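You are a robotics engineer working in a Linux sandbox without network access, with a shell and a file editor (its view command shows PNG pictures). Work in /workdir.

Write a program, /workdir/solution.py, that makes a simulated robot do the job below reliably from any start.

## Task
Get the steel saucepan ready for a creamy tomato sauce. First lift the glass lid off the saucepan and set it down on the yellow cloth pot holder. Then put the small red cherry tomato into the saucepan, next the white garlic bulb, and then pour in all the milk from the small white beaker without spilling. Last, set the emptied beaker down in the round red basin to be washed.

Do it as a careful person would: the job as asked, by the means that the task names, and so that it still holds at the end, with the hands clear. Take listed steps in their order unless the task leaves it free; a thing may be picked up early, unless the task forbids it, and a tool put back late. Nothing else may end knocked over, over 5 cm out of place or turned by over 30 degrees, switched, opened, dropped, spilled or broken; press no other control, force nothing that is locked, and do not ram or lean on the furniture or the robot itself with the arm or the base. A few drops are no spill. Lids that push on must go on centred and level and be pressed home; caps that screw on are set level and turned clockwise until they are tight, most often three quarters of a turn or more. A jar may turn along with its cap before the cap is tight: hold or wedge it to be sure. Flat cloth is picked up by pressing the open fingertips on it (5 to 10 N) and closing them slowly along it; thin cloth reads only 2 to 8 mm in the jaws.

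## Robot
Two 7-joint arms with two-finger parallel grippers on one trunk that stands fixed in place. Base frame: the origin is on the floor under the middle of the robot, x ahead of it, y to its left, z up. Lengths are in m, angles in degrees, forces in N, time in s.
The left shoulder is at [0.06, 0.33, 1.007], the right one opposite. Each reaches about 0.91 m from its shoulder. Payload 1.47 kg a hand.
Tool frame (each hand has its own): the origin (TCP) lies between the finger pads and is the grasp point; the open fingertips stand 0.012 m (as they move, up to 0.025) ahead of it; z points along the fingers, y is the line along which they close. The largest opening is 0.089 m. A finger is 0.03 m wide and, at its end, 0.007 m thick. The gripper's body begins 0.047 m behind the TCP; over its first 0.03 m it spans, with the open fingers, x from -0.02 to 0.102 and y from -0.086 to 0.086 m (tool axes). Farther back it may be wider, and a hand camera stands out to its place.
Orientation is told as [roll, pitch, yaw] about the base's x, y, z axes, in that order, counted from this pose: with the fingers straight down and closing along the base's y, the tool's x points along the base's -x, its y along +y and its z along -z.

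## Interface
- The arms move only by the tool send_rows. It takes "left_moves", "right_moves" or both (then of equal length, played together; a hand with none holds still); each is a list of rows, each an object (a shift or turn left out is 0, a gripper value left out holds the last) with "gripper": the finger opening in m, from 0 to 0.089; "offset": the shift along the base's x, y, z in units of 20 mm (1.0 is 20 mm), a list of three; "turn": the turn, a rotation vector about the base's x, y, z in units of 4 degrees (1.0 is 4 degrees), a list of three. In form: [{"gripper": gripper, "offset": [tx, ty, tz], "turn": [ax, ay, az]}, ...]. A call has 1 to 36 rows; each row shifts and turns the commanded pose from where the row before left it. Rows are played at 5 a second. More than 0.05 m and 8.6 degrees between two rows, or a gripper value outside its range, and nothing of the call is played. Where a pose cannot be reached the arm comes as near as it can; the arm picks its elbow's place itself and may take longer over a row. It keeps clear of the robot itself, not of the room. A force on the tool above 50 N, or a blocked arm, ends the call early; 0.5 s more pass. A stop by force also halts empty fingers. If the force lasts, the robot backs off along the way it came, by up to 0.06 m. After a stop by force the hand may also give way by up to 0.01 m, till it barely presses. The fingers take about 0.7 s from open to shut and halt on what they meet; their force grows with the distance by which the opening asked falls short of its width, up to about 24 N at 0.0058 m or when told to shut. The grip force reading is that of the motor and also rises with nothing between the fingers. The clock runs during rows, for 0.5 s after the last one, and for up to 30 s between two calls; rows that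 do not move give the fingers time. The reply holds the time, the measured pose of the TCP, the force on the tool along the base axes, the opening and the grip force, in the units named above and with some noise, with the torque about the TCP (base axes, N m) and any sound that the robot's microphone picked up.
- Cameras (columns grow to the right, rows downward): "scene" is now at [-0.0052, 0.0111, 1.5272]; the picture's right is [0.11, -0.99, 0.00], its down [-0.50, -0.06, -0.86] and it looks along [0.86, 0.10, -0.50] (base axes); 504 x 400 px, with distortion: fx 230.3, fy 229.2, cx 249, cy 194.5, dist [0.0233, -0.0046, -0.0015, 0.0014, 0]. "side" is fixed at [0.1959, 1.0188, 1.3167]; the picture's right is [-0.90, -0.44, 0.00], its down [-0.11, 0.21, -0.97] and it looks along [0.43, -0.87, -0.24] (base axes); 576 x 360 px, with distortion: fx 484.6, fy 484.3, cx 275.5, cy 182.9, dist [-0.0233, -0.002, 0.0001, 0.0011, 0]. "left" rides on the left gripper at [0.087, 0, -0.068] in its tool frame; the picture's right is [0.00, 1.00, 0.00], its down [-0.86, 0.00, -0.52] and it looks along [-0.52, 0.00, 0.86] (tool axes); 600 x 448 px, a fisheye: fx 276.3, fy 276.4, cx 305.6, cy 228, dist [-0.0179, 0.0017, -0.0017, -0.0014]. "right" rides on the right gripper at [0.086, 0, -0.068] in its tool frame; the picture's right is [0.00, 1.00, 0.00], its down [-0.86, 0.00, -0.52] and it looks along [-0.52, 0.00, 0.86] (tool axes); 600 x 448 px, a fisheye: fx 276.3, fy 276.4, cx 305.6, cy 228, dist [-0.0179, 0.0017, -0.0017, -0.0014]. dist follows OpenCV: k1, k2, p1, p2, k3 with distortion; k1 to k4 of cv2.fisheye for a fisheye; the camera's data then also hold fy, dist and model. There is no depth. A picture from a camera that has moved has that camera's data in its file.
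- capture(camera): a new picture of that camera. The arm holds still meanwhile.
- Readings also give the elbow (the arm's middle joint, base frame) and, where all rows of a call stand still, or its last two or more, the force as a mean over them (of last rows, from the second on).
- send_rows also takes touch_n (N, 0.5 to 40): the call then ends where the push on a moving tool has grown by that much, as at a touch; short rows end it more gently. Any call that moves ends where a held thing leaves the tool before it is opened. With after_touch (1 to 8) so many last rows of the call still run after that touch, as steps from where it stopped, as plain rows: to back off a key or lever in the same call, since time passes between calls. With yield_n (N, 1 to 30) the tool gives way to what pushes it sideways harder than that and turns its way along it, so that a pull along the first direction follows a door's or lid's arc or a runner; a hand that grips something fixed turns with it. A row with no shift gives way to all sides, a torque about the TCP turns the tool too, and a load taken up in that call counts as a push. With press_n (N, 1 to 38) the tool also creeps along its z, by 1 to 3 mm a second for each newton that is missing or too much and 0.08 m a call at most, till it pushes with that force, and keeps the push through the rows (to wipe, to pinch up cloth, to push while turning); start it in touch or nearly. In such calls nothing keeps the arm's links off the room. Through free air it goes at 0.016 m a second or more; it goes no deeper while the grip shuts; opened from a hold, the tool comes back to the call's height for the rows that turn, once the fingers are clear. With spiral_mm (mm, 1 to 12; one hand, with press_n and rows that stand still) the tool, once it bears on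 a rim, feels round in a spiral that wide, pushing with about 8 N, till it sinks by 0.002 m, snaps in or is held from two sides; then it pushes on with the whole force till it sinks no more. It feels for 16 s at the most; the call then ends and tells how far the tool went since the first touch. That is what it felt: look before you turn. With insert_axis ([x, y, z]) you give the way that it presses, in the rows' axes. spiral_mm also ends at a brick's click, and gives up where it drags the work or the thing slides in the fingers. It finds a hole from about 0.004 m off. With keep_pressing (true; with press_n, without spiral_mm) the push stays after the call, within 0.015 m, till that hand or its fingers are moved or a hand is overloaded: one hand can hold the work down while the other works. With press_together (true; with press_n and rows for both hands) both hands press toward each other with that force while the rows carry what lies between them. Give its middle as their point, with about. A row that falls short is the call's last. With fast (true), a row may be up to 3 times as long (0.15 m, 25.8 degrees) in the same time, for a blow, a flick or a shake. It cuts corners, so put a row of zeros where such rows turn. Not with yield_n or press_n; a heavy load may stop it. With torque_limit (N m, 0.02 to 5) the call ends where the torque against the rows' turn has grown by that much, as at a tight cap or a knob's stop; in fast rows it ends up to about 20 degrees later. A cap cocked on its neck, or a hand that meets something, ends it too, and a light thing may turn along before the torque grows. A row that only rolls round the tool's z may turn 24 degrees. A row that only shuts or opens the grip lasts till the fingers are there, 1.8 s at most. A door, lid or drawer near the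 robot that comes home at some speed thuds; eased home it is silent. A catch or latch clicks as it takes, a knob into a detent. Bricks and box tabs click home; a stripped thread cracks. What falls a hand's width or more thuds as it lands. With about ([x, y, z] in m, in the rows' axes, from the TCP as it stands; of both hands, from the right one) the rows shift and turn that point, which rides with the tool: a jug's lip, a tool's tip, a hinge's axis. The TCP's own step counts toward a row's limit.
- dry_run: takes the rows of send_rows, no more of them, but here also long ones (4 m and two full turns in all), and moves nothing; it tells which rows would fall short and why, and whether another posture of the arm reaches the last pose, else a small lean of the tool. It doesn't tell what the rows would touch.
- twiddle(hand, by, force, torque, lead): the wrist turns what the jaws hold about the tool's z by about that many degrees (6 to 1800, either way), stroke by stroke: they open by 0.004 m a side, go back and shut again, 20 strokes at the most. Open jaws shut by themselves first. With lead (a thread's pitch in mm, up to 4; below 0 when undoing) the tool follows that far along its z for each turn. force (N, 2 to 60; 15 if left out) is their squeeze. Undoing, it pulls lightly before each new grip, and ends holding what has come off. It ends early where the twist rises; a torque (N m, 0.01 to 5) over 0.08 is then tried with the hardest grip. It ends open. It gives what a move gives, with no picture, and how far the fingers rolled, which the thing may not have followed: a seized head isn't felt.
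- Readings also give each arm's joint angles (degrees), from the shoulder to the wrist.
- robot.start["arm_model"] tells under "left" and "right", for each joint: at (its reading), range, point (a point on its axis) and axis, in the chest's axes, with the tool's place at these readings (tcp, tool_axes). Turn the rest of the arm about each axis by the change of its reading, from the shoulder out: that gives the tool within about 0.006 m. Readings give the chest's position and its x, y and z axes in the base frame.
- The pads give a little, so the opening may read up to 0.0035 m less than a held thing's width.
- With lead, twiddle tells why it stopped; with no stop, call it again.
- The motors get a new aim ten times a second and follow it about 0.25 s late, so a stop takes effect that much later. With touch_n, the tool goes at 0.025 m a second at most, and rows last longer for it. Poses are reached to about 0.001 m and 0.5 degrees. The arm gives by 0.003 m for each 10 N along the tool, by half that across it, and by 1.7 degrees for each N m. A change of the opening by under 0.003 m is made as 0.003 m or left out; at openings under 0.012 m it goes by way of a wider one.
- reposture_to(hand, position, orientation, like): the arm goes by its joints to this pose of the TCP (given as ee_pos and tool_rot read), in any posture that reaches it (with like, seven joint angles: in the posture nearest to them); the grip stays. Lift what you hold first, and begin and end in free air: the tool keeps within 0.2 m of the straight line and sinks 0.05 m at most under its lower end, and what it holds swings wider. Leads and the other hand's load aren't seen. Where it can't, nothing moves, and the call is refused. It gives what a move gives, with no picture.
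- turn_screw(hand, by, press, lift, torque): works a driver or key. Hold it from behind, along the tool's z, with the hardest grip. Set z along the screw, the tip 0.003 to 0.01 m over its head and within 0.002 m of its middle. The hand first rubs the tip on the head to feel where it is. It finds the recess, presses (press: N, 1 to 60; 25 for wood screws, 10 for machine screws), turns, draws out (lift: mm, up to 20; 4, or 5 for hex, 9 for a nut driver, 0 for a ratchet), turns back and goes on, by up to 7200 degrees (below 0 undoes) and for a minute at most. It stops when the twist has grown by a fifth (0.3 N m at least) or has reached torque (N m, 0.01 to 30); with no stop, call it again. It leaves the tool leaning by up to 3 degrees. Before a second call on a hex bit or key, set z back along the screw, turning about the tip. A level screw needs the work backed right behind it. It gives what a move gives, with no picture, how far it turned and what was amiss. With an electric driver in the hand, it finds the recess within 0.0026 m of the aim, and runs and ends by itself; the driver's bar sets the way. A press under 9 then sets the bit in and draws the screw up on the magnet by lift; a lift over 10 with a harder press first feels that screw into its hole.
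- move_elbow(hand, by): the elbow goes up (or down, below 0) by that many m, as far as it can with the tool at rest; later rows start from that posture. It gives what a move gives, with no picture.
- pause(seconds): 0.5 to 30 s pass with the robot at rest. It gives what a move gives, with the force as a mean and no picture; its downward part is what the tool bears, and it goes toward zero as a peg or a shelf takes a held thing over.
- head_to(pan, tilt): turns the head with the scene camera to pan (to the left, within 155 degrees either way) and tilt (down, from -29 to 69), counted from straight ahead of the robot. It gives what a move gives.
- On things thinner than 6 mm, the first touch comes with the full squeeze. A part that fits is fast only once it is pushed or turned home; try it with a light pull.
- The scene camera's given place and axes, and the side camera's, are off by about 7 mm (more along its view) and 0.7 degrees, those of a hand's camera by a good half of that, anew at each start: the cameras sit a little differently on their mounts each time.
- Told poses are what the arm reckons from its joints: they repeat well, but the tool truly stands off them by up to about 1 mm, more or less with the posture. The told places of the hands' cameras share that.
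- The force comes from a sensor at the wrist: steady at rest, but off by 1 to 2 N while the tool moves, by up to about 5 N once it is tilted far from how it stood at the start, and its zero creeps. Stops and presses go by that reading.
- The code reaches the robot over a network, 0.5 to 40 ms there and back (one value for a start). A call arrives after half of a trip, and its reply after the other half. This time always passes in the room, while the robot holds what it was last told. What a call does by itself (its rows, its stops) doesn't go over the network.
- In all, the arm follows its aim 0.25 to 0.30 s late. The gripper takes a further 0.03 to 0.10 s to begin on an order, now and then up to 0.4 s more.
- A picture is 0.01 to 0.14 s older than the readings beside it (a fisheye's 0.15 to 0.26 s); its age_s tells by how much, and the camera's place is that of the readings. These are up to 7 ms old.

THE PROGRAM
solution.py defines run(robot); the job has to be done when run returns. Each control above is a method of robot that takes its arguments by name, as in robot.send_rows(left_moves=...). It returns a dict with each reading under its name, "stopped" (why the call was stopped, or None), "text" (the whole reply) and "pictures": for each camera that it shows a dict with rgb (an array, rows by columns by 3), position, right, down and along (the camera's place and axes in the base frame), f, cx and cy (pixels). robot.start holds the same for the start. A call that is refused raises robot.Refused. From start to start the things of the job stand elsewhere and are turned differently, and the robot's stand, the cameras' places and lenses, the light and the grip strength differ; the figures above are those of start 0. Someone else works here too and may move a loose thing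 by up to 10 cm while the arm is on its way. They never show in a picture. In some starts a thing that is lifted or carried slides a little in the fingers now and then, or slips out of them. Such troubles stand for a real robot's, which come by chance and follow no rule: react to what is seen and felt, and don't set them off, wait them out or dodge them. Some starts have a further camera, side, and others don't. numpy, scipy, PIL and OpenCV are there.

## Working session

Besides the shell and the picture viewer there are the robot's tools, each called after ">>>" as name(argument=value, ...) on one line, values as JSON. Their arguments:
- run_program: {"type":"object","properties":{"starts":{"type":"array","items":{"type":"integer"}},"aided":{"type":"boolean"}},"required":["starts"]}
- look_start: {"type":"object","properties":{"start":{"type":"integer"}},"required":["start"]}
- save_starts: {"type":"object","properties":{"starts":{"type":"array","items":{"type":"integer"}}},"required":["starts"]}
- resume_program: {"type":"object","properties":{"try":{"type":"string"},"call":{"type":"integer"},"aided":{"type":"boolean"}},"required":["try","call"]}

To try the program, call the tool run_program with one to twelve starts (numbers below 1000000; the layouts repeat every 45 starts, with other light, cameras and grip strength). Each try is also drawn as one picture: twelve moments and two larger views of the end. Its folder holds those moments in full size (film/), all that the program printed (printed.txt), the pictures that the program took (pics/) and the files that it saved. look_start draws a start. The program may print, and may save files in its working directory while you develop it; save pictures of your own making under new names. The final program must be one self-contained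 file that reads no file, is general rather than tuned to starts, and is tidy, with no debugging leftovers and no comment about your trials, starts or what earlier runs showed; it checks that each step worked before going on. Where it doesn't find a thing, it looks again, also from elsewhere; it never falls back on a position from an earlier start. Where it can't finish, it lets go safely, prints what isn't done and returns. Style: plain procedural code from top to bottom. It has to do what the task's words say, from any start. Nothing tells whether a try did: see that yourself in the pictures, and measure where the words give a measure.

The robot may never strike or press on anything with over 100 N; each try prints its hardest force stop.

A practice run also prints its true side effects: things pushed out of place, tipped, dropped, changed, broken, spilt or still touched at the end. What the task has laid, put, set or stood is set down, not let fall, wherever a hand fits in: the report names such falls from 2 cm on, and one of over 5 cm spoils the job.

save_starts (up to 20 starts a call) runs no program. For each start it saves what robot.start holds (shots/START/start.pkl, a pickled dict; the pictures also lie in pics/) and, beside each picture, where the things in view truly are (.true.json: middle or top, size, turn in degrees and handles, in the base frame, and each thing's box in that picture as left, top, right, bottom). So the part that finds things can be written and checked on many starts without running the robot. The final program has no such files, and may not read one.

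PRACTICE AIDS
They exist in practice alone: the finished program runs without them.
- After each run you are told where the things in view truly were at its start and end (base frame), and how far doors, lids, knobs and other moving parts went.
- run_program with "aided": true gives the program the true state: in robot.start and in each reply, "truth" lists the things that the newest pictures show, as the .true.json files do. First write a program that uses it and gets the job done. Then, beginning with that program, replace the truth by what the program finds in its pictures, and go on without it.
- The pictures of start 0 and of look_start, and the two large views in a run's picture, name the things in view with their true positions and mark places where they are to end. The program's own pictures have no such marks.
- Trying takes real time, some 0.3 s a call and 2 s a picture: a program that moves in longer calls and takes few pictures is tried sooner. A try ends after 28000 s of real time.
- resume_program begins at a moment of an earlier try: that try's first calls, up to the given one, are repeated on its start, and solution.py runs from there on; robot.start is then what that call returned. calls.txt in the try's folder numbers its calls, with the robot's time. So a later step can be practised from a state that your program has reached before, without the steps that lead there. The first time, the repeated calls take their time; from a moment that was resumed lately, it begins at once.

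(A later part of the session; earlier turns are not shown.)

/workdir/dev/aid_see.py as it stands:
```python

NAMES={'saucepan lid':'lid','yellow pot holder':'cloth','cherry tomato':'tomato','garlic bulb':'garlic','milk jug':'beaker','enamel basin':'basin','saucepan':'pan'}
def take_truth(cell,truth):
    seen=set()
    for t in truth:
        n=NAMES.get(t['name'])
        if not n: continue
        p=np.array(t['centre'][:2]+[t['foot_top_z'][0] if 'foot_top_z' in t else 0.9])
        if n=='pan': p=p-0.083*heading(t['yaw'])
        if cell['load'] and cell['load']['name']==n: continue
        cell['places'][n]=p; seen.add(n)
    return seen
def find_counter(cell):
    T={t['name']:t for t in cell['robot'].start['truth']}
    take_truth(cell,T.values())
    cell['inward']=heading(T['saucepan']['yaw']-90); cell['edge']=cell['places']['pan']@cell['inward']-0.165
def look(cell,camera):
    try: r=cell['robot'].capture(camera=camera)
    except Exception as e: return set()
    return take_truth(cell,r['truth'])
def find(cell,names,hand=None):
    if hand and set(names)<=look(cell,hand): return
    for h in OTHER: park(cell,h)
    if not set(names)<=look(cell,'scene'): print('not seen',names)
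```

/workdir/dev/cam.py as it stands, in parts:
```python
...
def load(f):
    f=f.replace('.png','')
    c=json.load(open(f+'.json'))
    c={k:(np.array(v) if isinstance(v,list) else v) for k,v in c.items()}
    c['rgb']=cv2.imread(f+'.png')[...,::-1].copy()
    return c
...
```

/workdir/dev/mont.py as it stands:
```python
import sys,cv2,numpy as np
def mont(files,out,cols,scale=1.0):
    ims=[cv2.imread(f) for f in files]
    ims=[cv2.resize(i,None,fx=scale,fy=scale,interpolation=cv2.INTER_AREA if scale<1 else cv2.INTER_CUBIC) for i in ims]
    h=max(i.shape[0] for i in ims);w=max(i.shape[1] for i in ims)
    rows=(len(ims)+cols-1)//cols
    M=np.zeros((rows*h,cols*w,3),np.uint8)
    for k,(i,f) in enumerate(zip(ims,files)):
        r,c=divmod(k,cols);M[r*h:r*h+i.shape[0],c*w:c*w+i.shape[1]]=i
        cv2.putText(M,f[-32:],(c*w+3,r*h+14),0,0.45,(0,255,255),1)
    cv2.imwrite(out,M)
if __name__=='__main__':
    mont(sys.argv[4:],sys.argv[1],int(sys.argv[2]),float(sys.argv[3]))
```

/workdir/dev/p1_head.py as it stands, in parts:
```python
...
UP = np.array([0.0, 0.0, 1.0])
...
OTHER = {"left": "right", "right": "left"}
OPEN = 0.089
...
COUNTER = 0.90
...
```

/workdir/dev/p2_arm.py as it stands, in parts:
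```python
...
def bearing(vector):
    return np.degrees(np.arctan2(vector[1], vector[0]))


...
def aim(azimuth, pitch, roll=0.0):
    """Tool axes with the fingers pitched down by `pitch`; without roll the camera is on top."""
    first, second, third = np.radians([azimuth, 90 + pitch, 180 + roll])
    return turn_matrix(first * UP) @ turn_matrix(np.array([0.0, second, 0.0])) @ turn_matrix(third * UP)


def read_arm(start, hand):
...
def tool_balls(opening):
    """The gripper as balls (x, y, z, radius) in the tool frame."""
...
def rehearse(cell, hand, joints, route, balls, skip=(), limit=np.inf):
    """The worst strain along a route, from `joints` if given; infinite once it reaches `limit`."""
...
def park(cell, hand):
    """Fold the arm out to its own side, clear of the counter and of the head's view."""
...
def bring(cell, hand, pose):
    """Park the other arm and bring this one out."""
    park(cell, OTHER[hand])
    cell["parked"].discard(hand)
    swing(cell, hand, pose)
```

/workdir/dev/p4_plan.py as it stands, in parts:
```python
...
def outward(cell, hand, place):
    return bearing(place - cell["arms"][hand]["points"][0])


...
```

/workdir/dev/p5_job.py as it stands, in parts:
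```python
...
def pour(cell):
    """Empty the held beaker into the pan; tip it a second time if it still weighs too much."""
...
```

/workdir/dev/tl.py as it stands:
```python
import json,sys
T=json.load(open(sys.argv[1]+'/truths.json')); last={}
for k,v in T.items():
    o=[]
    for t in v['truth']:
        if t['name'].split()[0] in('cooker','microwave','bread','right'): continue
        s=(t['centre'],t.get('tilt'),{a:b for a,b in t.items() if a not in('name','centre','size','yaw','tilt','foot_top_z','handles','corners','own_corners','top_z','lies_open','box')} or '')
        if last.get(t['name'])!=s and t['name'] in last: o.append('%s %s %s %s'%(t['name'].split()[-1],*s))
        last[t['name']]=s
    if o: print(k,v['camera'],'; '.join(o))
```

```bash
cd /workdir; tail -n 32 runs/011_start41/log.txt | cut -c1-260; python3 dev/tl.py runs/011_start41 | tail -8 | cut -c1-300
```

```text
74 capture left
75 repost l 0 {} t 167.5 [0.5114, 0.5816, 1.1803] [4.2, 13.4, -150.3] w 0.0644 0.0 F [0.0, -0.1, 0.2] [0.02, 0.01, -0.01] q [-22, 0, -9, 86, 4, 81, -2]  
76 repost l 0 {} t 169.9 [0.2043, 0.6382, 1.177] [-0.2, 20.1, -115.0] w 0.0644 0.1 F [0.4, -0.2, 0.5] [0.01, 0.08, 0.02] q [-66, -40, 1, 123, 0, 77, 0]  
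77 repost r 0 {} t 172.4 [0.5166, -0.424, 1.1379] [-12.2, 36.1, -176.2] w 0.0655 0.1 F [0.5, -0.2, -0.2] [0.04, 0.04, 0.05] q [-19, -23, -3, 124, 31, 55, -42]  
78 repost r 0 {} t 174.1 [0.5521, -0.0567, 1.0594] [0.1, 50.8, -118.4] w 0.0655 0.1 F [0.0, -0.2, -0.2] [0.05, -0.02, 0.01] q [28, -6, -6, 125, 60, 33, -83]  
79 send_r r 4 {} t 175.8 [0.552, -0.0578, 1.0604] [0.1, 50.8, -118.4] w 0.0887 0.1 F [0.2, 0.2, -0.3] [0.03, -0.01, 0.01] q [28, -6, -6, 125, 60, 33, -83]  
80 capture right
81 send_r r 8 {'touch_n': 8} t 179.8 [0.5829, -0.0388, 0.9893] [-0.2, 51.3, -119.2] w 0.0887 0.1 F [0.2, 0.1, 0.0] [0.0, 0.02, 0.01] q [29, 6, -5, 121, 75, 30, -97]  
82 capture right
83 send_r r 5 {'touch_n': 5} t 182.3 [0.6019, -0.0047, 0.9581] [0.0, 50.7, -118.5] w 0.0887 0.0 F [0.3, -0.1, -0.3] [0.04, 0.01, 0.03] q [30, 14, -3, 115, 79, 27, -100]  
84 capture right
85 pause r 0 {} t 183.9 [0.6019, -0.0049, 0.9584] [0.0, 50.8, -118.5] w 0.0887 0.1 F [0.1, -0.4, -0.2] [0.05, -0.01, 0.02] q [30, 14, -3, 115, 79, 27, -100]  
86 send_r r 3 {} t 185.2 [0.6019, -0.0049, 0.9583] [0.0, 50.8, -118.5] w 0.0796 0.1 F [0.1, 0.0, -0.4] [0.04, -0.02, 0.01] q [30, 14, -3, 115, 79, 27, -100]  
87 send_r r 5 {} t 187.0 [0.6019, -0.005, 0.9585] [-0.1, 50.8, -118.6] w 0.0724 27.8 F [0.0, -0.1, 0.0] [0.04, -0.02, -0.01] q [30, 14, -3, 115, 79, 27, -100]  
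88 send_r r 4 {} t 188.5 [0.6013, -0.0049, 0.9835] [0.0, 50.8, -118.6] w 0.0724 27.4 F [0.3, -0.2, -2.2] [0.04, 0.01, 0.03] q [30, 12, -3, 114, 74, 28, -95]  
89 pause r 0 {} t 190.0 [0.6013, -0.0049, 0.9833] [-0.1, 50.7, -118.6] w 0.0724 28.1 F [0.3, 0.0, -2.2] [0.04, 0.0, 0.02] q [30, 12, -3, 114, 74, 28, -95]  
90 send_r r 10 {} t 192.6 [0.6012, -0.0045, 1.0905] [-0.1, 50.8, -118.6] w 0.0732 28.3 F [0.2, -0.1, -2.1] [0.03, 0.02, 0.02] q [30, 4, -5, 109, 54, 35, -74]  
91 send_r r 18 {} t 198.2 [0.6218, 0.2136, 1.0902] [0.6, 51.1, -124.9] w 0.0732 27.4 F [0.0, -0.2, -0.6] [0.02, -0.01, 0.02] q [51, 32, -10, 77, 33, 24, -35]  
92 capture right
93 pause r 0 {} t 199.8 [0.6217, 0.2136, 1.0902] [0.6, 51.2, -124.9] w 0.0732 27.7 F [0.1, 0.1, 0.0] [0.01, -0.01, 0.01] q [51, 32, -10, 77, 33, 24, -35]  
94 send_r r 5 {} t 201.3 [0.6697, 0.2194, 1.0901] [-12.7, 49.7, -141.8] w 0.0732 28.1 F [-1.0, -0.4, 2.9] [0.0, 0.23, 0.02] q [47, 42, -11, 60, 34, 32, -24]  
95 send_r r 36 {} t 209.9 [0.6869, 0.2391, 1.0784] [-57.2, 10.6, 151.5] w 0.0732 27.6 F [0.3, 0.0, -1.3] [-0.06, 0.0, 0.02] q [50, 48, -15, 55, 49, 26, 33]  
96 send_r r 36 {} t 217.6 [0.7122, 0.2176, 1.0562] [-51.1, -47.2, 113.8] w 0.0732 27.7 F [0.1, -0.2, -0.4] [0.02, -0.01, 0.01] q [48, 50, -14, 58, 71, 20, 77]  
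97 send_r r 18 {} t 221.8 [0.7137, 0.2161, 1.057] [-47.3, -51.8, 108.5] w 0.0732 27.7 F [0.4, -0.1, -0.4] [0.02, 0.01, 0.05] q [48, 50, -14, 58, 72, 20, 82]  
98 send_r r 36 {} t 227.8 [0.6785, 0.2371, 1.0863] [-50.3, 27.7, 165.3] w 0.0 22.5 F [0.5, -0.1, -0.8] [0.09, 0.0, 0.05] q [50, 46, -15, 57, 43, 28, 17] stopped in row 27 (right hand): the held thing left the tool; the commanded pose is now the measured one ['
99 send_r r 22 {} t 232.8 [0.6215, 0.2137, 1.0906] [0.4, 51.3, -125.4] w 0.0 23.1 F [0.2, 0.3, -0.2] [-0.01, 0.0, 0.0] q [49, 31, -7, 78, 30, 23, -32]  ['heard: thud']
100 send_r r 10 {} t 236.9 [0.6219, 0.2134, 1.0909] [0.5, 51.3, -124.9] w 0.0847 0.1 F [0.2, -0.1, -0.1] [0.02, 0.01, 0.02] q [48, 31, -7, 78, 30, 23, -33]  
101 capture right
102 repost r 0 {} t 254.2 [0.7079, -0.2244, 1.167] [-6.5, 41.8, -164.6] w 0.0847 0.1 F [0.1, -0.9, -0.3] [0.07, 0.0, 0.07] q [10, 7, -4, 93, 20, 41, -22]  
103 repost r 0 {} t 256.5 [0.5112, -0.5508, 1.1946] [-5.8, 30.6, 157.2] w 0.0847 0.0 F [0.4, -0.5, 0.0] [0.06, 0.06, 0.06] q [-26, -16, -3, 108, 10, 59, -11]  
104 repost r 0 {} t 258.8 [0.2044, -0.6377, 1.1771] [-0.2, 20.0, 115.0] w 0.0847 0.0 F [0.1, -0.1, 0.6] [0.03, 0.05, 0.02] q [-66, -40, 0, 123, 1, 77, 0]  
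105 capture scene
21 right lid [0.712, -0.342, 1.06] 0 
28 right lid [0.771, -0.304, 0.939] 1 
47 left tomato [0.738, 0.219, 1.032] 14 
53 left tomato [0.778, 0.211, 0.919] 0 
68 left bulb [0.71, 0.225, 1.045] 4 
74 left bulb [0.72, 0.222, 0.931] 0 
92 right jug [0.63, 0.218, 1.035] 7 
101 right tomato [0.734, 0.218, 0.918] 170 ; bulb [0.778, 0.216, 0.921] 135 ; jug [-0.419, 0.189, 0.035] 86 
```

View /workdir/runs/011_start41/film.png

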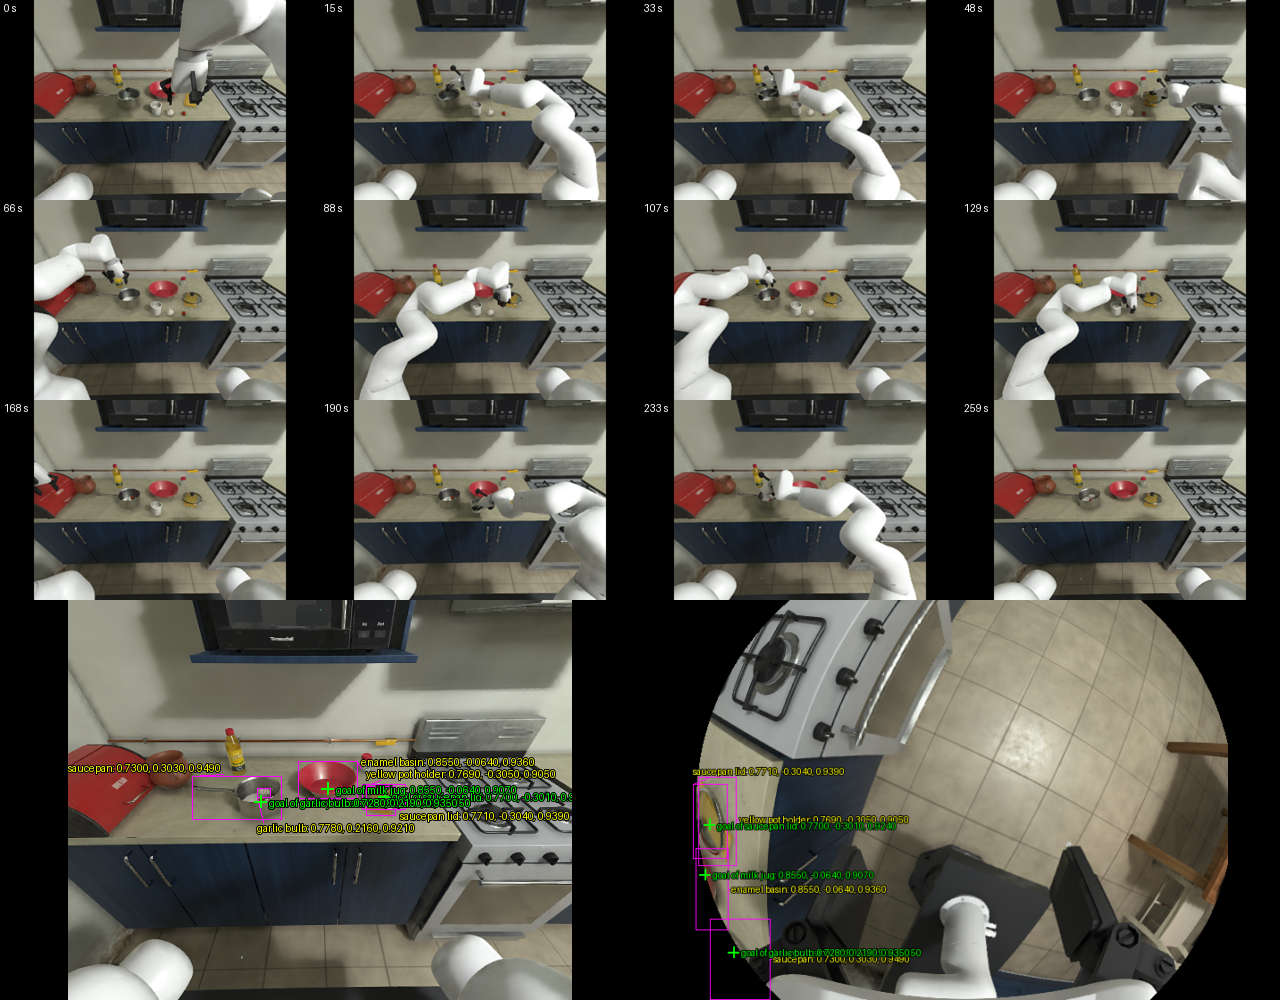

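```bash
cd /workdir; cat > dev/slides.py <<'EOF'
import json,sys,glob,numpy as np
from scipy.spatial.transform import Rotation as R
FD=np.diag([-1.,1,-1])
for d in sys.argv[1:]:
    T=json.load(open(d+'/truths.json')); ref={}; o=[]
    for k,v in T.items():
        h=v['camera']
        if h not in('left','right'): continue
        n=v['now']; p=np.array(n[h+'_ee_pos']); A=R.from_euler('xyz',n[h+'_tool_rot'],degrees=True).as_matrix()@FD
        for t in v['truth']:
            nm=t['name'].split()[-1]
            if nm not in('lid','tomato','bulb','jug') or 'bread' in t['name']: continue
            c=np.array(t['centre'])
            if np.linalg.norm(c-p)<0.08:
                loc=(c-p)@A
                if n[h+'_grip_force']<1: ref[nm]=loc
                elif nm in ref: o.append('%s@%s %s t%s w%.1f g%.0f'%(nm,k,np.round((A@(loc-ref[nm]))*1000).astype(int),t.get('tilt'),n[h+'_width']*1e3,n[h+'_grip_force']))
    print(d.split('/')[1],' | '.join(o))
EOF
python3 dev/slides.py runs/009_* runs/011_*; python3 dev/mont.py /tmp/m.png 3 1 runs/011_start41/pics/0{8,9}*_right.png; ls runs/011_start41/pics | grep png | tr '\n' ' '
```

```text
009_start14 lid@20 [-2 -2 -5] t4 w40.7 g27 | tomato@49 [1 0 0] t21 w27.5 g3 | bulb@70 [-1 -1  0] t7 w54.4 g28 | jug@91 [ 0  0 -7] t1 w74.8 g29 | jug@102 [-1  0 -8] t1 w74.8 g28
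009_start22 lid@24 [ 0  1 -4] t1 w40.8 g22 | tomato@56 [ 0 -1 -1] t14 w28.1 g4 | bulb@104 [ 0  0 -1] t7 w57.6 g22 | jug@129 [  0   1 -12] t0 w74.5 g23 | jug@140 [  1   1 -10] t1 w73.3 g20
009_start4 lid@21 [2 1 1] t0 w40.7 g27 | tomato@89 [ 0  2 -2] t21 w26.2 g3 | bulb@110 [ 0  1 -2] t7 w55.9 g28 | jug@132 [-1  0 -8] t2 w74.9 g27 | jug@143 [ 3  0 -7] t1 w73.7 g27
011_start1 lid@22 [0 1 0] t0 w40.8 g28 | tomato@70 [1 1 0] t21 w28.0 g7 | bulb@91 [ 0  1 -1] t21 w54.4 g28 | jug@113 [1 2 1] t2 w72.8 g27 | jug@124 [3 0 3] t3 w72.0 g23
011_start10 lid@21 [-1 -1 -5] t1 w40.5 g25 | tomato@47 [ 1 -1 -2] t13 w27.5 g5 | bulb@68 [ 0  0 -1] t7 w54.8 g25 | jug@92 [ 0 -1  0] t0 w72.9 g25 | jug@111 [ 3 -2  2] t3 w70.7 g24
011_start29 lid@22 [0 0 0] t0 w40.8 g28 | tomato@70 [ 0 -2 -1] t22 w27.9 g7 | bulb@119 [ 0  0 -1] t7 w54.4 g28 | jug@144 [2 0 0] t1 w72.4 g28 | jug@155 [ 1  0 -1] t1 w72.4 g26
011_start32 lid@22 [0 0 1] t0 w40.8 g27 | tomato@49 [ 0  0 -1] t14 w27.6 g7 | bulb@70 [ 0  0 -1] t4 w54.8 g28 | jug@94 [0 0 0] t1 w72.8 g27 | jug@105 [ 2 -1  0] t0 w72.8 g26
011_start39 lid@21 [0 1 1] t0 w40.8 g21 | tomato@67 [ 0  0 -1] t20 w27.2 g4 | bulb@88 [0 0 0] t0 w56.8 g21 | jug@113 [ 0  0 -1] t0 w73.2 g21 | jug@124 [0 1 0] t0 w73.2 g20
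011_start41 lid@21 [1 1 0] t0 w40.9 g27 | tomato@47 [ 1  0 -1] t14 w27.9 g6 | bulb@68 [0 0 0] t4 w55.3 g28 | jug@92 [  4  -2 -40] t7 w73.2 g27
011_start42 lid@24 [1 1 0] t1 w40.8 g28 | tomato@71 [1 0 0] t21 w27.6 g7 | bulb@92 [ 1  0 -1] t7 w54.9 g28 | jug@117 [ 1  0 -1] t0 w72.0 g28 | jug@128 [ 0  0 -1] t1 w72.0 g26
011_start43 lid@22 [1 0 0] t0 w40.3 g28 | tomato@70 [ 0 -1 -1] t21 w27.3 g5 | bulb@91 [1 0 0] t7 w55.3 g28 | jug@113 [0 0 0] t0 w72.8 g28 | jug@124 [ 0  0 -1] t0 w72.8 g26
011_start51 lid@22 [1 1 1] t1 w40.3 g27 | tomato@69 [ 0  1 -1] t28 w28.0 g7 | bulb@90 [0 0 0] t1 w55.7 g28 | jug@112 [ 1 -1  0] t0 w72.0 g27 | jug@123 [ 0 -1 -1] t0 w72.0 g26
011_start70 lid@21 [0 0 0] t0 w40.3 g28 | tomato@68 [ 0 -1 -1] t29 w27.5 g5 | bulb@89 [ 0  0 -1] t7 w55.6 g28 | jug@113 [1 0 0] t0 w73.3 g27 | jug@124 [3 0 1] t1 w71.3 g28
011_start71 lid@21 [1 0 0] t0 w40.8 g28 | tomato@44 [1 1 0] t28 w28.5 g8 | bulb@65 [0 1 0] t7 w55.5 g28 | jug@86 [ 1  1 -1] t1 w73.2 g28 | jug@105 [ 1  0 -1] t0 w73.2 g26
011_start72 lid@24 [1 0 0] t0 w41.0 g28 | tomato@47 [ 1  1 -1] t28 w28.1 g8 | bulb@69 [ 0  1 -1] t7 w55.0 g28 | jug@91 [ 0  1 -1] t0 w73.3 g28 | jug@102 [0 0 0] t0 w73.3 g26
000_left.png 000_right.png 000_scene.png 000_side.png 006_scene.png 011_right.png 014_right.png 016_right.png 027_right.png 036_right.png 045_left.png 048_left.png 050_left.png 061_left.png 069_left.png 073_left.png 075_left.png 078_left.png 088_left.png 095_left.png 102_right.png 105_right.png 107_right.png 116_right.png 128_right.png 133_scene.png [ WARN:0@0.015] global loadsave.cpp:275 findDecoder imread_('runs/011_start41/pics/08*_right.png'): can't open/read file: check file path/integrity
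[ WARN:0@0.015] global loadsave.cpp:275 findDecoder imread_('runs/011_start41/pics/09*_right.png'): can't open/read file: check file path/integrity
Traceback (most recent call last):
  File "/workdir/dev/mont.py", line 13, in <module>
    mont(sys.argv[4:],sys.argv[1],int(sys.argv[2]),float(sys.argv[3]))
    ~~~~^^^^^^^^^^^^^^^^^^^^^^^^^^^^^^^^^^^^^^^^^^^^^^^^^^^^^^^^^^^^^^
  File "/workdir/dev/mont.py", line 4, in mont
    ims=[cv2.resize(i,None,fx=scale,fy=scale,interpolation=cv2.INTER_AREA if scale<1 else cv2.INTER_CUBIC) for i in ims]
         ~~~~~~~~~~^^^^^^^^^^^^^^^^^^^^^^^^^^^^^^^^^^^^^^^^^^^^^^^^^^^^^^^^^^^^^^^^^^^^^^^^^^^^^^^^^^^^^^^
cv2.error: OpenCV(4.12.0) /io/opencv/modules/imgproc/src/resize.cpp:4208: error: (-215:Assertion failed) !ssize.empty() in function 'resize'
```

View /tmp/m.png

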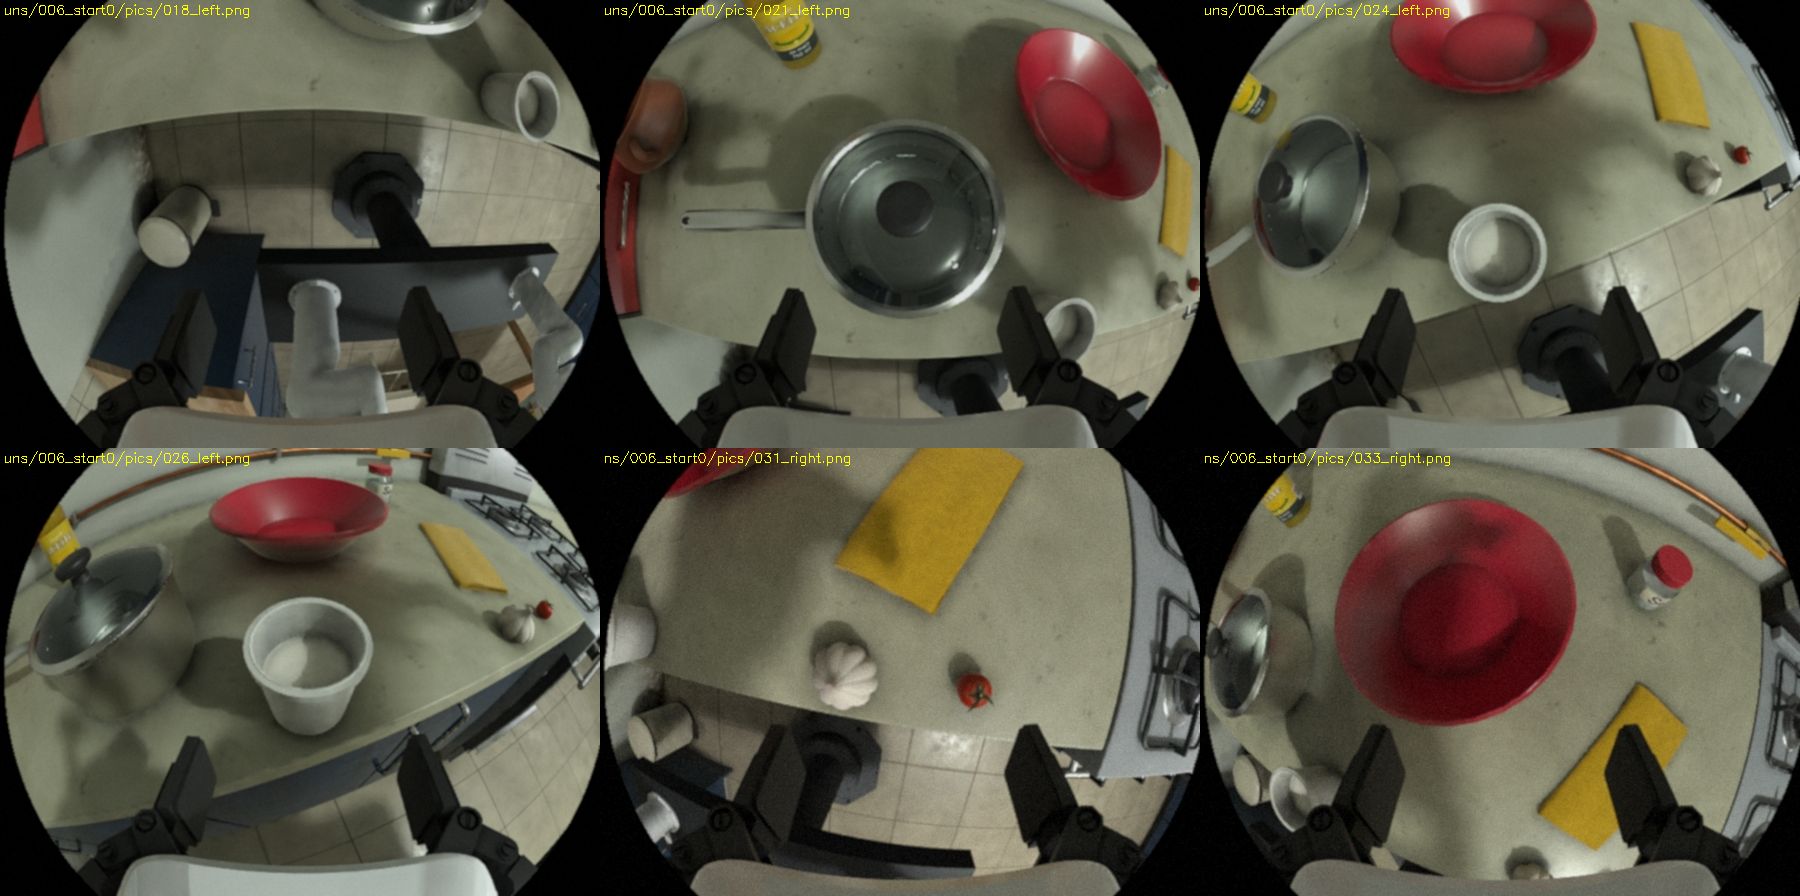

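```bash
cd /workdir; python3 dev/mont.py /tmp/m.png 3 1 runs/011_start41/pics/{105,107,116,128}_right.png $(ls runs/011_start42/pics/*_right.png | tail -3 | head -2); grep -n "tomato\|send_r . 5 {} \|send_r . 3 {} " runs/011_start72/log.txt | cut -c1-150 | head
```

```text
18:18 send_r r 5 {} t 26.1 [0.6309, -0.3279, 1.0501] [-0.3, 45.2, -149.6] w 0.0472 0.0 F [-0.1, -0.2, 0.8] [-0.05, 0.07, 0.03] q [3, -4, -8, 122, 50, 
19:19 send_r r 5 {} t 27.9 [0.6309, -0.3281, 1.0503] [-0.1, 45.3, -149.6] w 0.041 27.9 F [0.2, -0.5, 0.6] [0.03, 0.08, 0.08] q [3, -4, -8, 122, 50, 32
22:22 send_r r 3 {} t 32.0 [0.6314, -0.3285, 1.0968] [-0.1, 45.2, -149.6] w 0.041 28.1 F [0.2, -0.2, -2.5] [-0.03, 0.06, 0.03] q [2, -6, -8, 118, 43, 
28:28 send_r r 5 {} t 52.1 [0.2891, -0.7215, 0.9743] [0.6, 44.7, 151.3] w 0.0655 0.1 F [0.2, -0.5, 0.4] [0.04, 0.05, 0.07] q [-22, -28, -42, 153, 30, 
29:29 send_r r 5 {} t 53.7 [0.2583, -0.7039, 1.0101] [0.2, 45.0, 150.7] w 0.0659 0.0 F [0.0, -0.6, 0.4] [0.04, 0.02, 0.09] q [-36, -37, -33, 155, 22, 
34:34 send_r r 3 {} t 61.4 [0.1668, -0.5762, 1.0601] [-0.1, 0.2, 113.4] w 0.055 0.1 F [-0.1, -0.5, 0.1] [0.08, -0.01, -0.01] q [-66, -42, -1, 137, 0, 
42:42 send_r r 5 {} t 73.7 [0.1812, -0.6079, 0.9261] [-0.1, 0.1, 113.9] w 0.0281 7.2 F [0.1, 0.0, 0.3] [-0.01, 0.02, 0.0] q [-64, -31, -2, 152, -1, 58
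51:51 send_r r 3 {} t 97.4 [0.6753, -0.3232, 0.9341] [0.1, 28.3, -179.5] w 0.0367 0.1 F [0.2, -0.3, 0.3] [0.03, 0.04, 0.03] q [-32, 17, 33, 116, -21, 
64:64 send_r r 5 {} t 122.5 [0.3627, -0.4039, 0.9337] [1.9, 6.9, -178.3] w 0.055 27.9 F [0.1, -0.4, 0.0] [0.04, 0.03, 0.0] q [-12, -36, -2, 156, -1, 5
73:73 send_r r 3 {} t 143.7 [0.6369, -0.3244, 0.9404] [-0.1, 0.7, -179.3] w 0.0632 0.1 F [-0.1, -0.3, 0.1] [0.04, 0.0, -0.01] q [-5, 21, 6, 94, -2, 64
```

View /tmp/m.png

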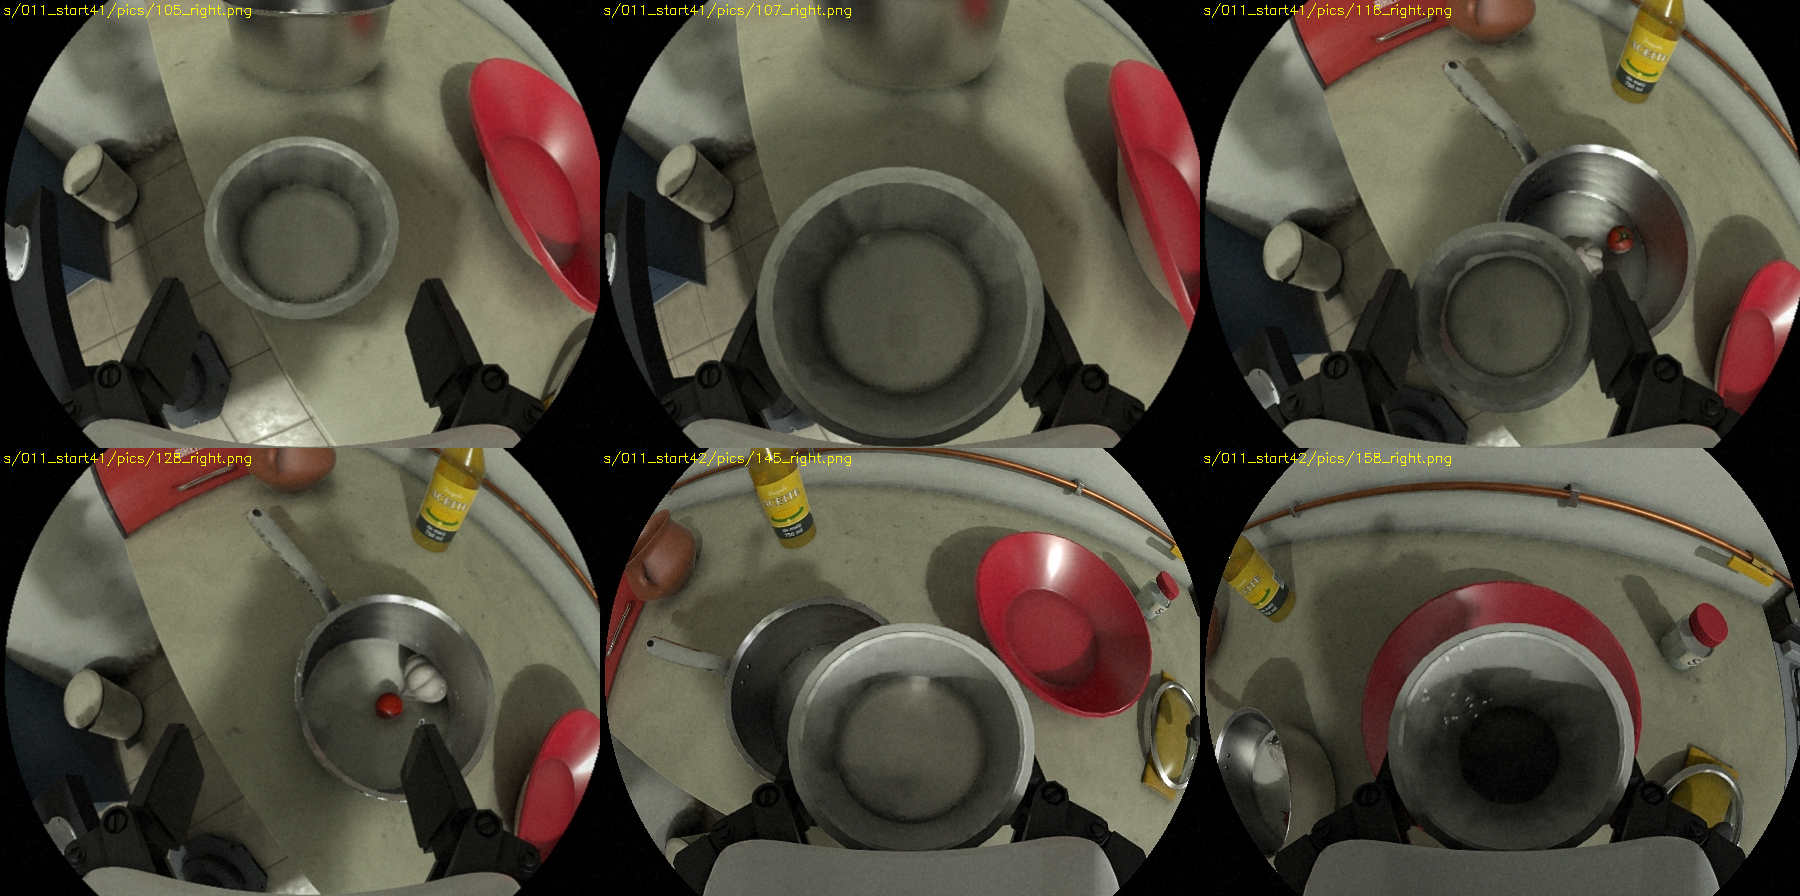

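```bash
cd /workdir
python3 - <<'EOF'
import json,glob,numpy as np
for d in sorted(glob.glob('runs/009_*')+glob.glob('runs/011_*')):
    T=json.load(open(d+'/truths.json')); first={}; o=[]
    for f in glob.glob(d+'/pics/000*.true.json'): pass
    for k,v in T.items():
        for t in v['truth']:
            nm=t['name']; c=np.array(t['centre'])
            if nm in first and np.linalg.norm(c-first[nm])>0.004 and abs(c[2]-first[nm][2])<0.003: o.append((k,nm.split()[-1],np.round(c-first[nm],3).tolist()))
            first[nm]=c
    print(d,o)
EOF
python3 - <<'EOF'
import glob,cv2,numpy as np
ims=[]
for d in sorted(glob.glob('/workdir/runs/011_*')):
    f=[x for x in sorted(glob.glob(d+'/pics/*.png')) if 'scene' not in x and 'side' not in x][-1]
    im=cv2.imread(f); cv2.putText(im,d[-8:],(5,20),0,0.7,(0,255,255),2); ims.append(cv2.resize(im,None,fx=.75,fy=.75,interpolation=cv2.INTER_AREA))
cv2.imwrite('/tmp/m.png',np.vstack([np.hstack(ims[i:i+4]) for i in range(0,12,4)]))
EOF
```

```text
runs/009_start14 [('102', 'tomato', [-0.074, -0.001, 0.0]), ('102', 'bulb', [0.039, 0.025, 0.0]), ('102', 'jug', [0.212, -0.026, 0.0])]
runs/009_start22 [('86', 'bulb', [-0.081, 0.093, 0.0]), ('140', 'tomato', [-0.067, -0.047, -0.001]), ('140', 'bulb', [0.037, -0.007, 0.0]), ('140', 'jug', [0.127, -0.177, 0.002])]
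runs/009_start4 [('62', 'tomato', [0.017, 0.201, 0.0]), ('143', 'tomato', [-0.025, 0.051, -0.001]), ('143', 'jug', [0.091, -0.372, 0.001])]
runs/011_start1 [('51', 'tomato', [0.05, 0.3, 0.0]), ('124', 'tomato', [-0.04, -0.015, -0.001]), ('124', 'jug', [0.171, -0.307, 0.002])]
runs/011_start10 [('111', 'tomato', [-0.103, -0.015, 0.0]), ('111', 'jug', [0.111, -0.153, 0.003])]
runs/011_start29 [('51', 'tomato', [-0.071, 0.299, 0.0]), ('100', 'bulb', [0.015, 0.168, 0.0]), ('155', 'tomato', [-0.062, 0.074, 0.001]), ('155', 'jug', [0.155, -0.284, -0.001])]
runs/011_start32 [('105', 'tomato', [-0.105, -0.01, 0.0]), ('105', 'jug', [0.098, -0.17, 0.0])]
runs/011_start39 [('49', 'tomato', [0.082, 0.307, 0.0]), ('124', 'tomato', [-0.042, -0.009, 0.0]), ('124', 'jug', [0.181, -0.279, -0.001])]
runs/011_start41 [('101', 'tomato', [-0.044, 0.007, -0.001])]
runs/011_start42 [('53', 'tomato', [-0.021, 0.217, 0.0]), ('128', 'tomato', [-0.088, -0.024, 0.0]), ('128', 'bulb', [0.051, 0.004, 0.0]), ('128', 'jug', [0.151, -0.186, -0.001])]
runs/011_start43 [('51', 'tomato', [-0.005, 0.192, 0.0]), ('124', 'tomato', [-0.043, 0.008, 0.0]), ('124', 'bulb', [-0.042, -0.025, 0.002]), ('124', 'jug', [0.125, -0.299, 0.0])]
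runs/011_start51 [('51', 'tomato', [0.011, 0.181, 0.0]), ('123', 'tomato', [-0.087, 0.037, 0.0]), ('123', 'jug', [0.122, -0.306, -0.001])]
runs/011_start70 [('50', 'tomato', [0.01, 0.397, 0.0]), ('124', 'tomato', [-0.074, -0.019, 0.0]), ('124', 'jug', [0.183, -0.28, 0.001])]
runs/011_start71 [('105', 'tomato', [0.008, 0.008, 0.0]), ('105', 'bulb', [0.013, -0.049, 0.0]), ('105', 'jug', [0.338, -0.105, 0.001])]
runs/011_start72 [('102', 'tomato', [0.0, -0.013, 0.0]), ('102', 'jug', [-0.06, -0.158, 0.001])]
```

View /tmp/m.png

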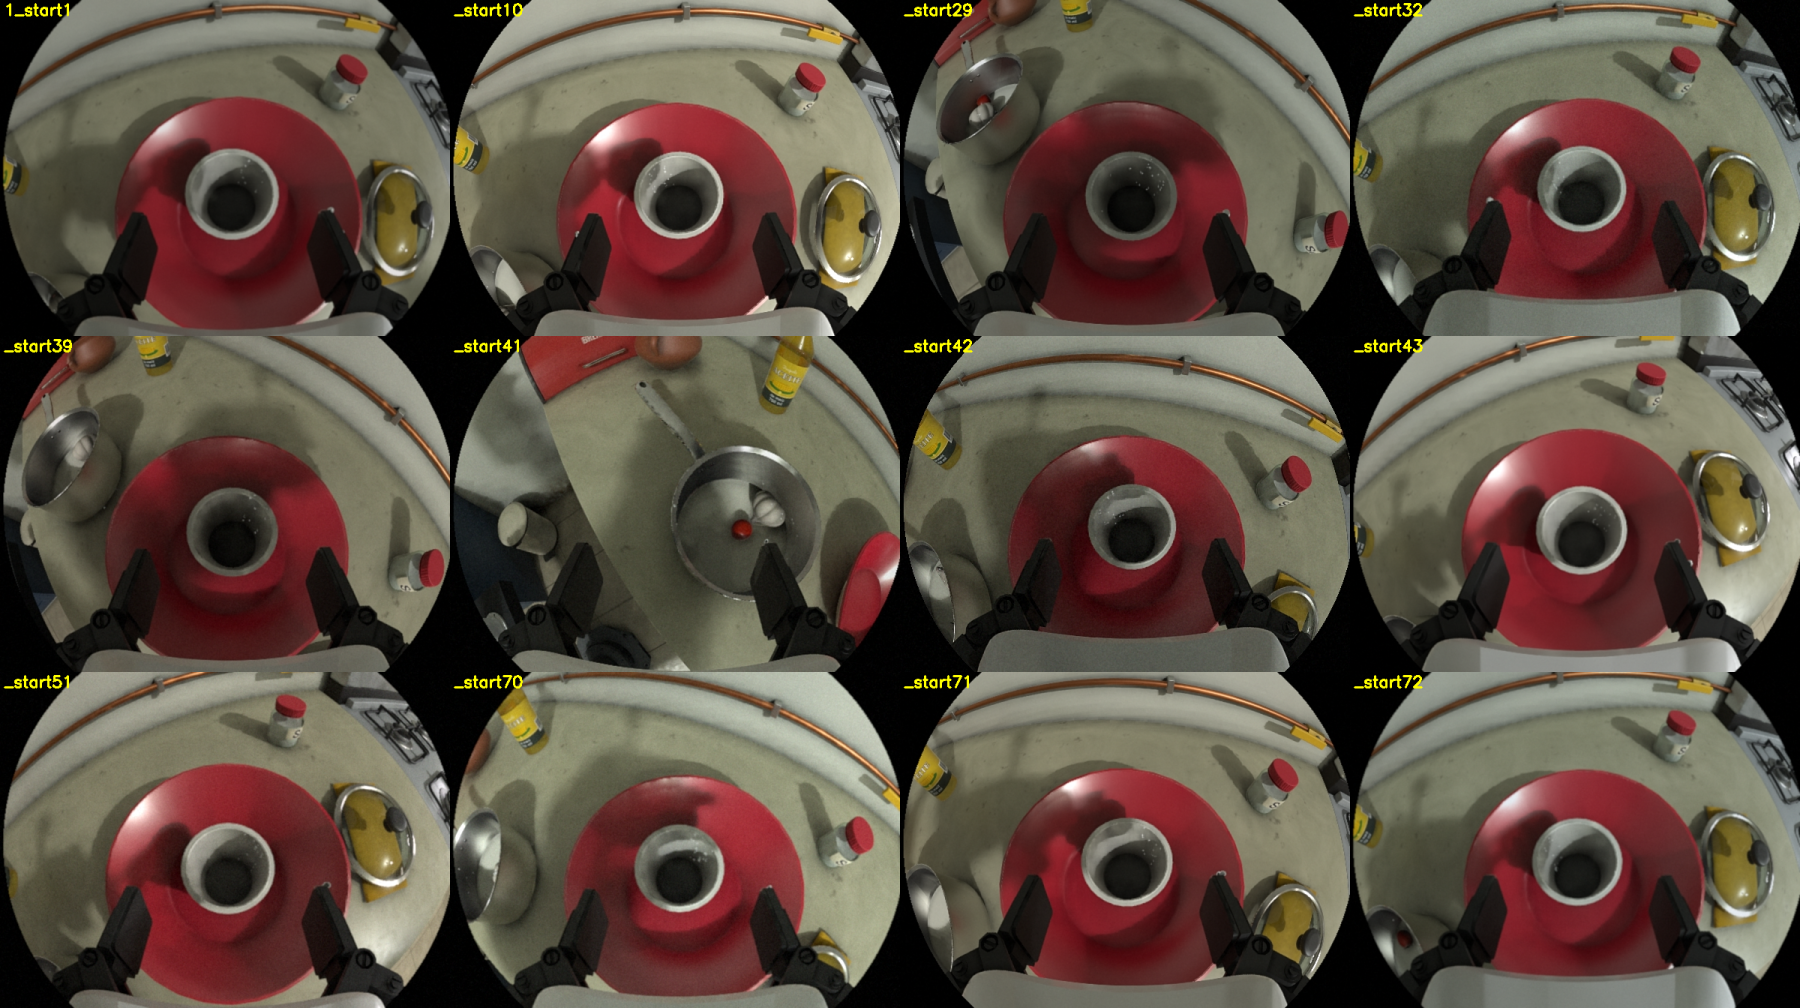

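```bash
cd /workdir; python3 - <<'EOF'
import json,glob,numpy as np
for d in sorted(glob.glob('runs/009_*')+glob.glob('runs/011_*')):
    s=int(d.split('start')[1])%45
    S={}
    for f in glob.glob(f'shots/{s}/pics/*.true.json'):
        for t in json.load(open(f))['things']: S[t['name']]=np.array(t['centre'])
    T=json.load(open(d+'/truths.json')); first={}
    for k,v in T.items():
        for t in v['truth']: first.setdefault(t['name'],np.array(t['centre']))
    print(d,[(n,np.round(first[n]-S[n],3)) for n in first if n in S and np.linalg.norm(first[n]-S[n])>0.002])
EOF
cat runs/011_start41/pics/105_right.json; echo; cat runs/011_start41/calls.txt | head -20; python3 -c "
import json;T=json.load(open('/workdir/runs/011_start41/truths.json'));k=list(T)[2];print(json.dumps(T[k])[:3000])"
```

```text
runs/009_start14 []
runs/009_start22 []
runs/009_start4 []
runs/011_start1 []
runs/011_start10 []
runs/011_start29 []
runs/011_start32 []
runs/011_start39 []
runs/011_start41 []
runs/011_start42 []
runs/011_start43 []
runs/011_start51 []
runs/011_start70 []
runs/011_start71 []
runs/011_start72 []
{"position": [0.5836, -0.0369, 1.0986], "right": [0.8753, -0.4836, -0.0045], "down": [-0.4556, -0.8213, -0.3435], "along": [0.1624, 0.3027, -0.9391], "f": 276.3, "cx": 305.6, "cy": 228.0, "fy": 276.4, "dist": [-0.0179, 0.0017, -0.0017, -0.0014], "model": "fisheye", "age_s": 0.209}
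1 3.5 s reposture_to
2 5.3 s reposture_to
3 7.0 s reposture_to
4 8.8 s reposture_to
5 8.8 s capture
6 12.7 s reposture_to
7 15.2 s reposture_to
8 17.8 s send_rows
9 17.8 s capture
10 20.7 s send_rows
11 20.7 s capture
12 23.3 s send_rows
13 23.3 s capture
14 24.8 s pause
15 27.2 s send_rows
16 28.9 s send_rows
17 30.3 s send_rows
18 31.8 s pause
19 32.9 s send_rows
20 40.8 s send_rows
{"camera": "right", "truth": [{"name": "saucepan lid", "centre": [0.73, 0.22, 1.015], "size": [0.18, 0.18, 0.058], "yaw": 0.0, "tilt": 0, "foot_top_z": [0.986, 1.045], "handles": [[0.73, 0.22, 1.038]]}, {"name": "yellow pot holder", "centre": [0.769, -0.305, 0.905], "corners": [[0.693, -0.218, 0.903], [0.661, -0.313, 0.903], [0.847, -0.382, 0.903], [0.88, -0.288, 0.903]], "top_z": 0.911, "own_corners": [[0.847, -0.382, 0.903], [0.847, -0.381, 0.909], [0.662, -0.309, 0.909], [0.661, -0.313, 0.903]], "lies_open": 0.58}, {"name": "cherry tomato", "centre": [0.587, -0.202, 0.914], "size": [0.03, 0.03, 0.027], "yaw": -49.0, "tilt": 0, "foot_top_z": [0.9, 0.927]}, {"name": "saucepan", "centre": [0.73, 0.303, 0.949], "size": [0.344, 0.178, 0.097], "yaw": 90.0, "tilt": 0, "foot_top_z": [0.9, 0.997], "handles": [[0.73, 0.413, 0.985]]}, {"name": "garlic bulb", "centre": [0.596, -0.101, 0.926], "size": [0.056, 0.056, 0.051], "yaw": -151.0, "tilt": 0, "foot_top_z": [0.9, 0.951]}, {"name": "milk jug", "centre": [0.605, 0.002, 0.943], "size": [0.076, 0.076, 0.085], "yaw": -168.0, "tilt": 0, "foot_top_z": [0.9, 0.985]}, {"name": "enamel basin", "centre": [0.855, -0.064, 0.936], "size": [0.26, 0.26, 0.072], "yaw": -83.0, "tilt": 0, "foot_top_z": [0.9, 0.972]}, {"name": "cooking oil bottle", "centre": [1.0, 0.38, 1.015], "size": [0.068, 0.068, 0.23], "yaw": -60.0, "tilt": 0, "foot_top_z": [0.9, 1.13]}], "pos":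 [0.6881, 0.1729, 1.1816], "now": {"left_ee_pos": [0.2035, 0.6382, 1.1774], "left_tool_rot": [-0.1, 20.1, -115.1], "left_force": [0.2, -0.5, 0.0], "left_moment": [0.08, 0.04, 0.01], "left_width": 0.0887, "left_grip_force": 0.0, "left_joint angles": [-65.7, -39.8, 0.4, 123.1, 0.3, 76.6, -0.4], "left_elbow": [0.0001, 0.196, 1.2662], "right_ee_pos": [0.6971, 0.1826, 1.0731], "right_tool_rot": [0.0, 59.0, -130.6], "right_force": [0.1, -0.2, 0.2], "right_moment": [0.02, 0.0, 0.02], "right_width": 0.0749, "right_grip_force": 0.1, "right_joint angles": [30.2, 39.1, 12.9, 73.9, 20.5, 10.4, -31.8], "right_elbow": [0.248, -0.207, 1.2019]}}
```

```bash
cd /workdir
cat > dev/probe_station.py <<'EOF'

def station(cell, hand, side, depth, height=0.29):
    spot = (cell["edge"] + depth) * cell["inward"] + side * np.cross(UP, cell["inward"]) + UP * (COUNTER + height)
    return spot, aim((bearing(cell["inward"]) + outward(cell, hand, spot)) / 2, 50)
def run(robot):
    cell = dict(robot=robot, now=robot.start, arms={hand: read_arm(robot.start, hand) for hand in OTHER},
                places={}, parked=set(), load=None, poured=False)
    find_counter(cell)
    for hand in OTHER: park(cell, hand)
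    look(cell,'scene')
    for hand,side,depth in (("left",0.15,0.0),("left",0.4,0.0),("left",-0.05,0.1),("right",-0.2,0.0),("right",-0.45,0.0),("right",0.0,0.1)):
        p=station(cell,hand,side,depth)
        c=rehearse(cell,hand,None,[p],tool_balls(OPEN)); print(hand,side,c)
        if c<20:
            bring(cell,hand,p); look(cell,hand)
EOF
cat dev/p1_head.py dev/p2_arm.py dev/aid_see.py dev/p4_plan.py dev/probe_station.py dev/log_tail.py > solution.py; python3 -m py_compile solution.py
```

```text
(no output)
```

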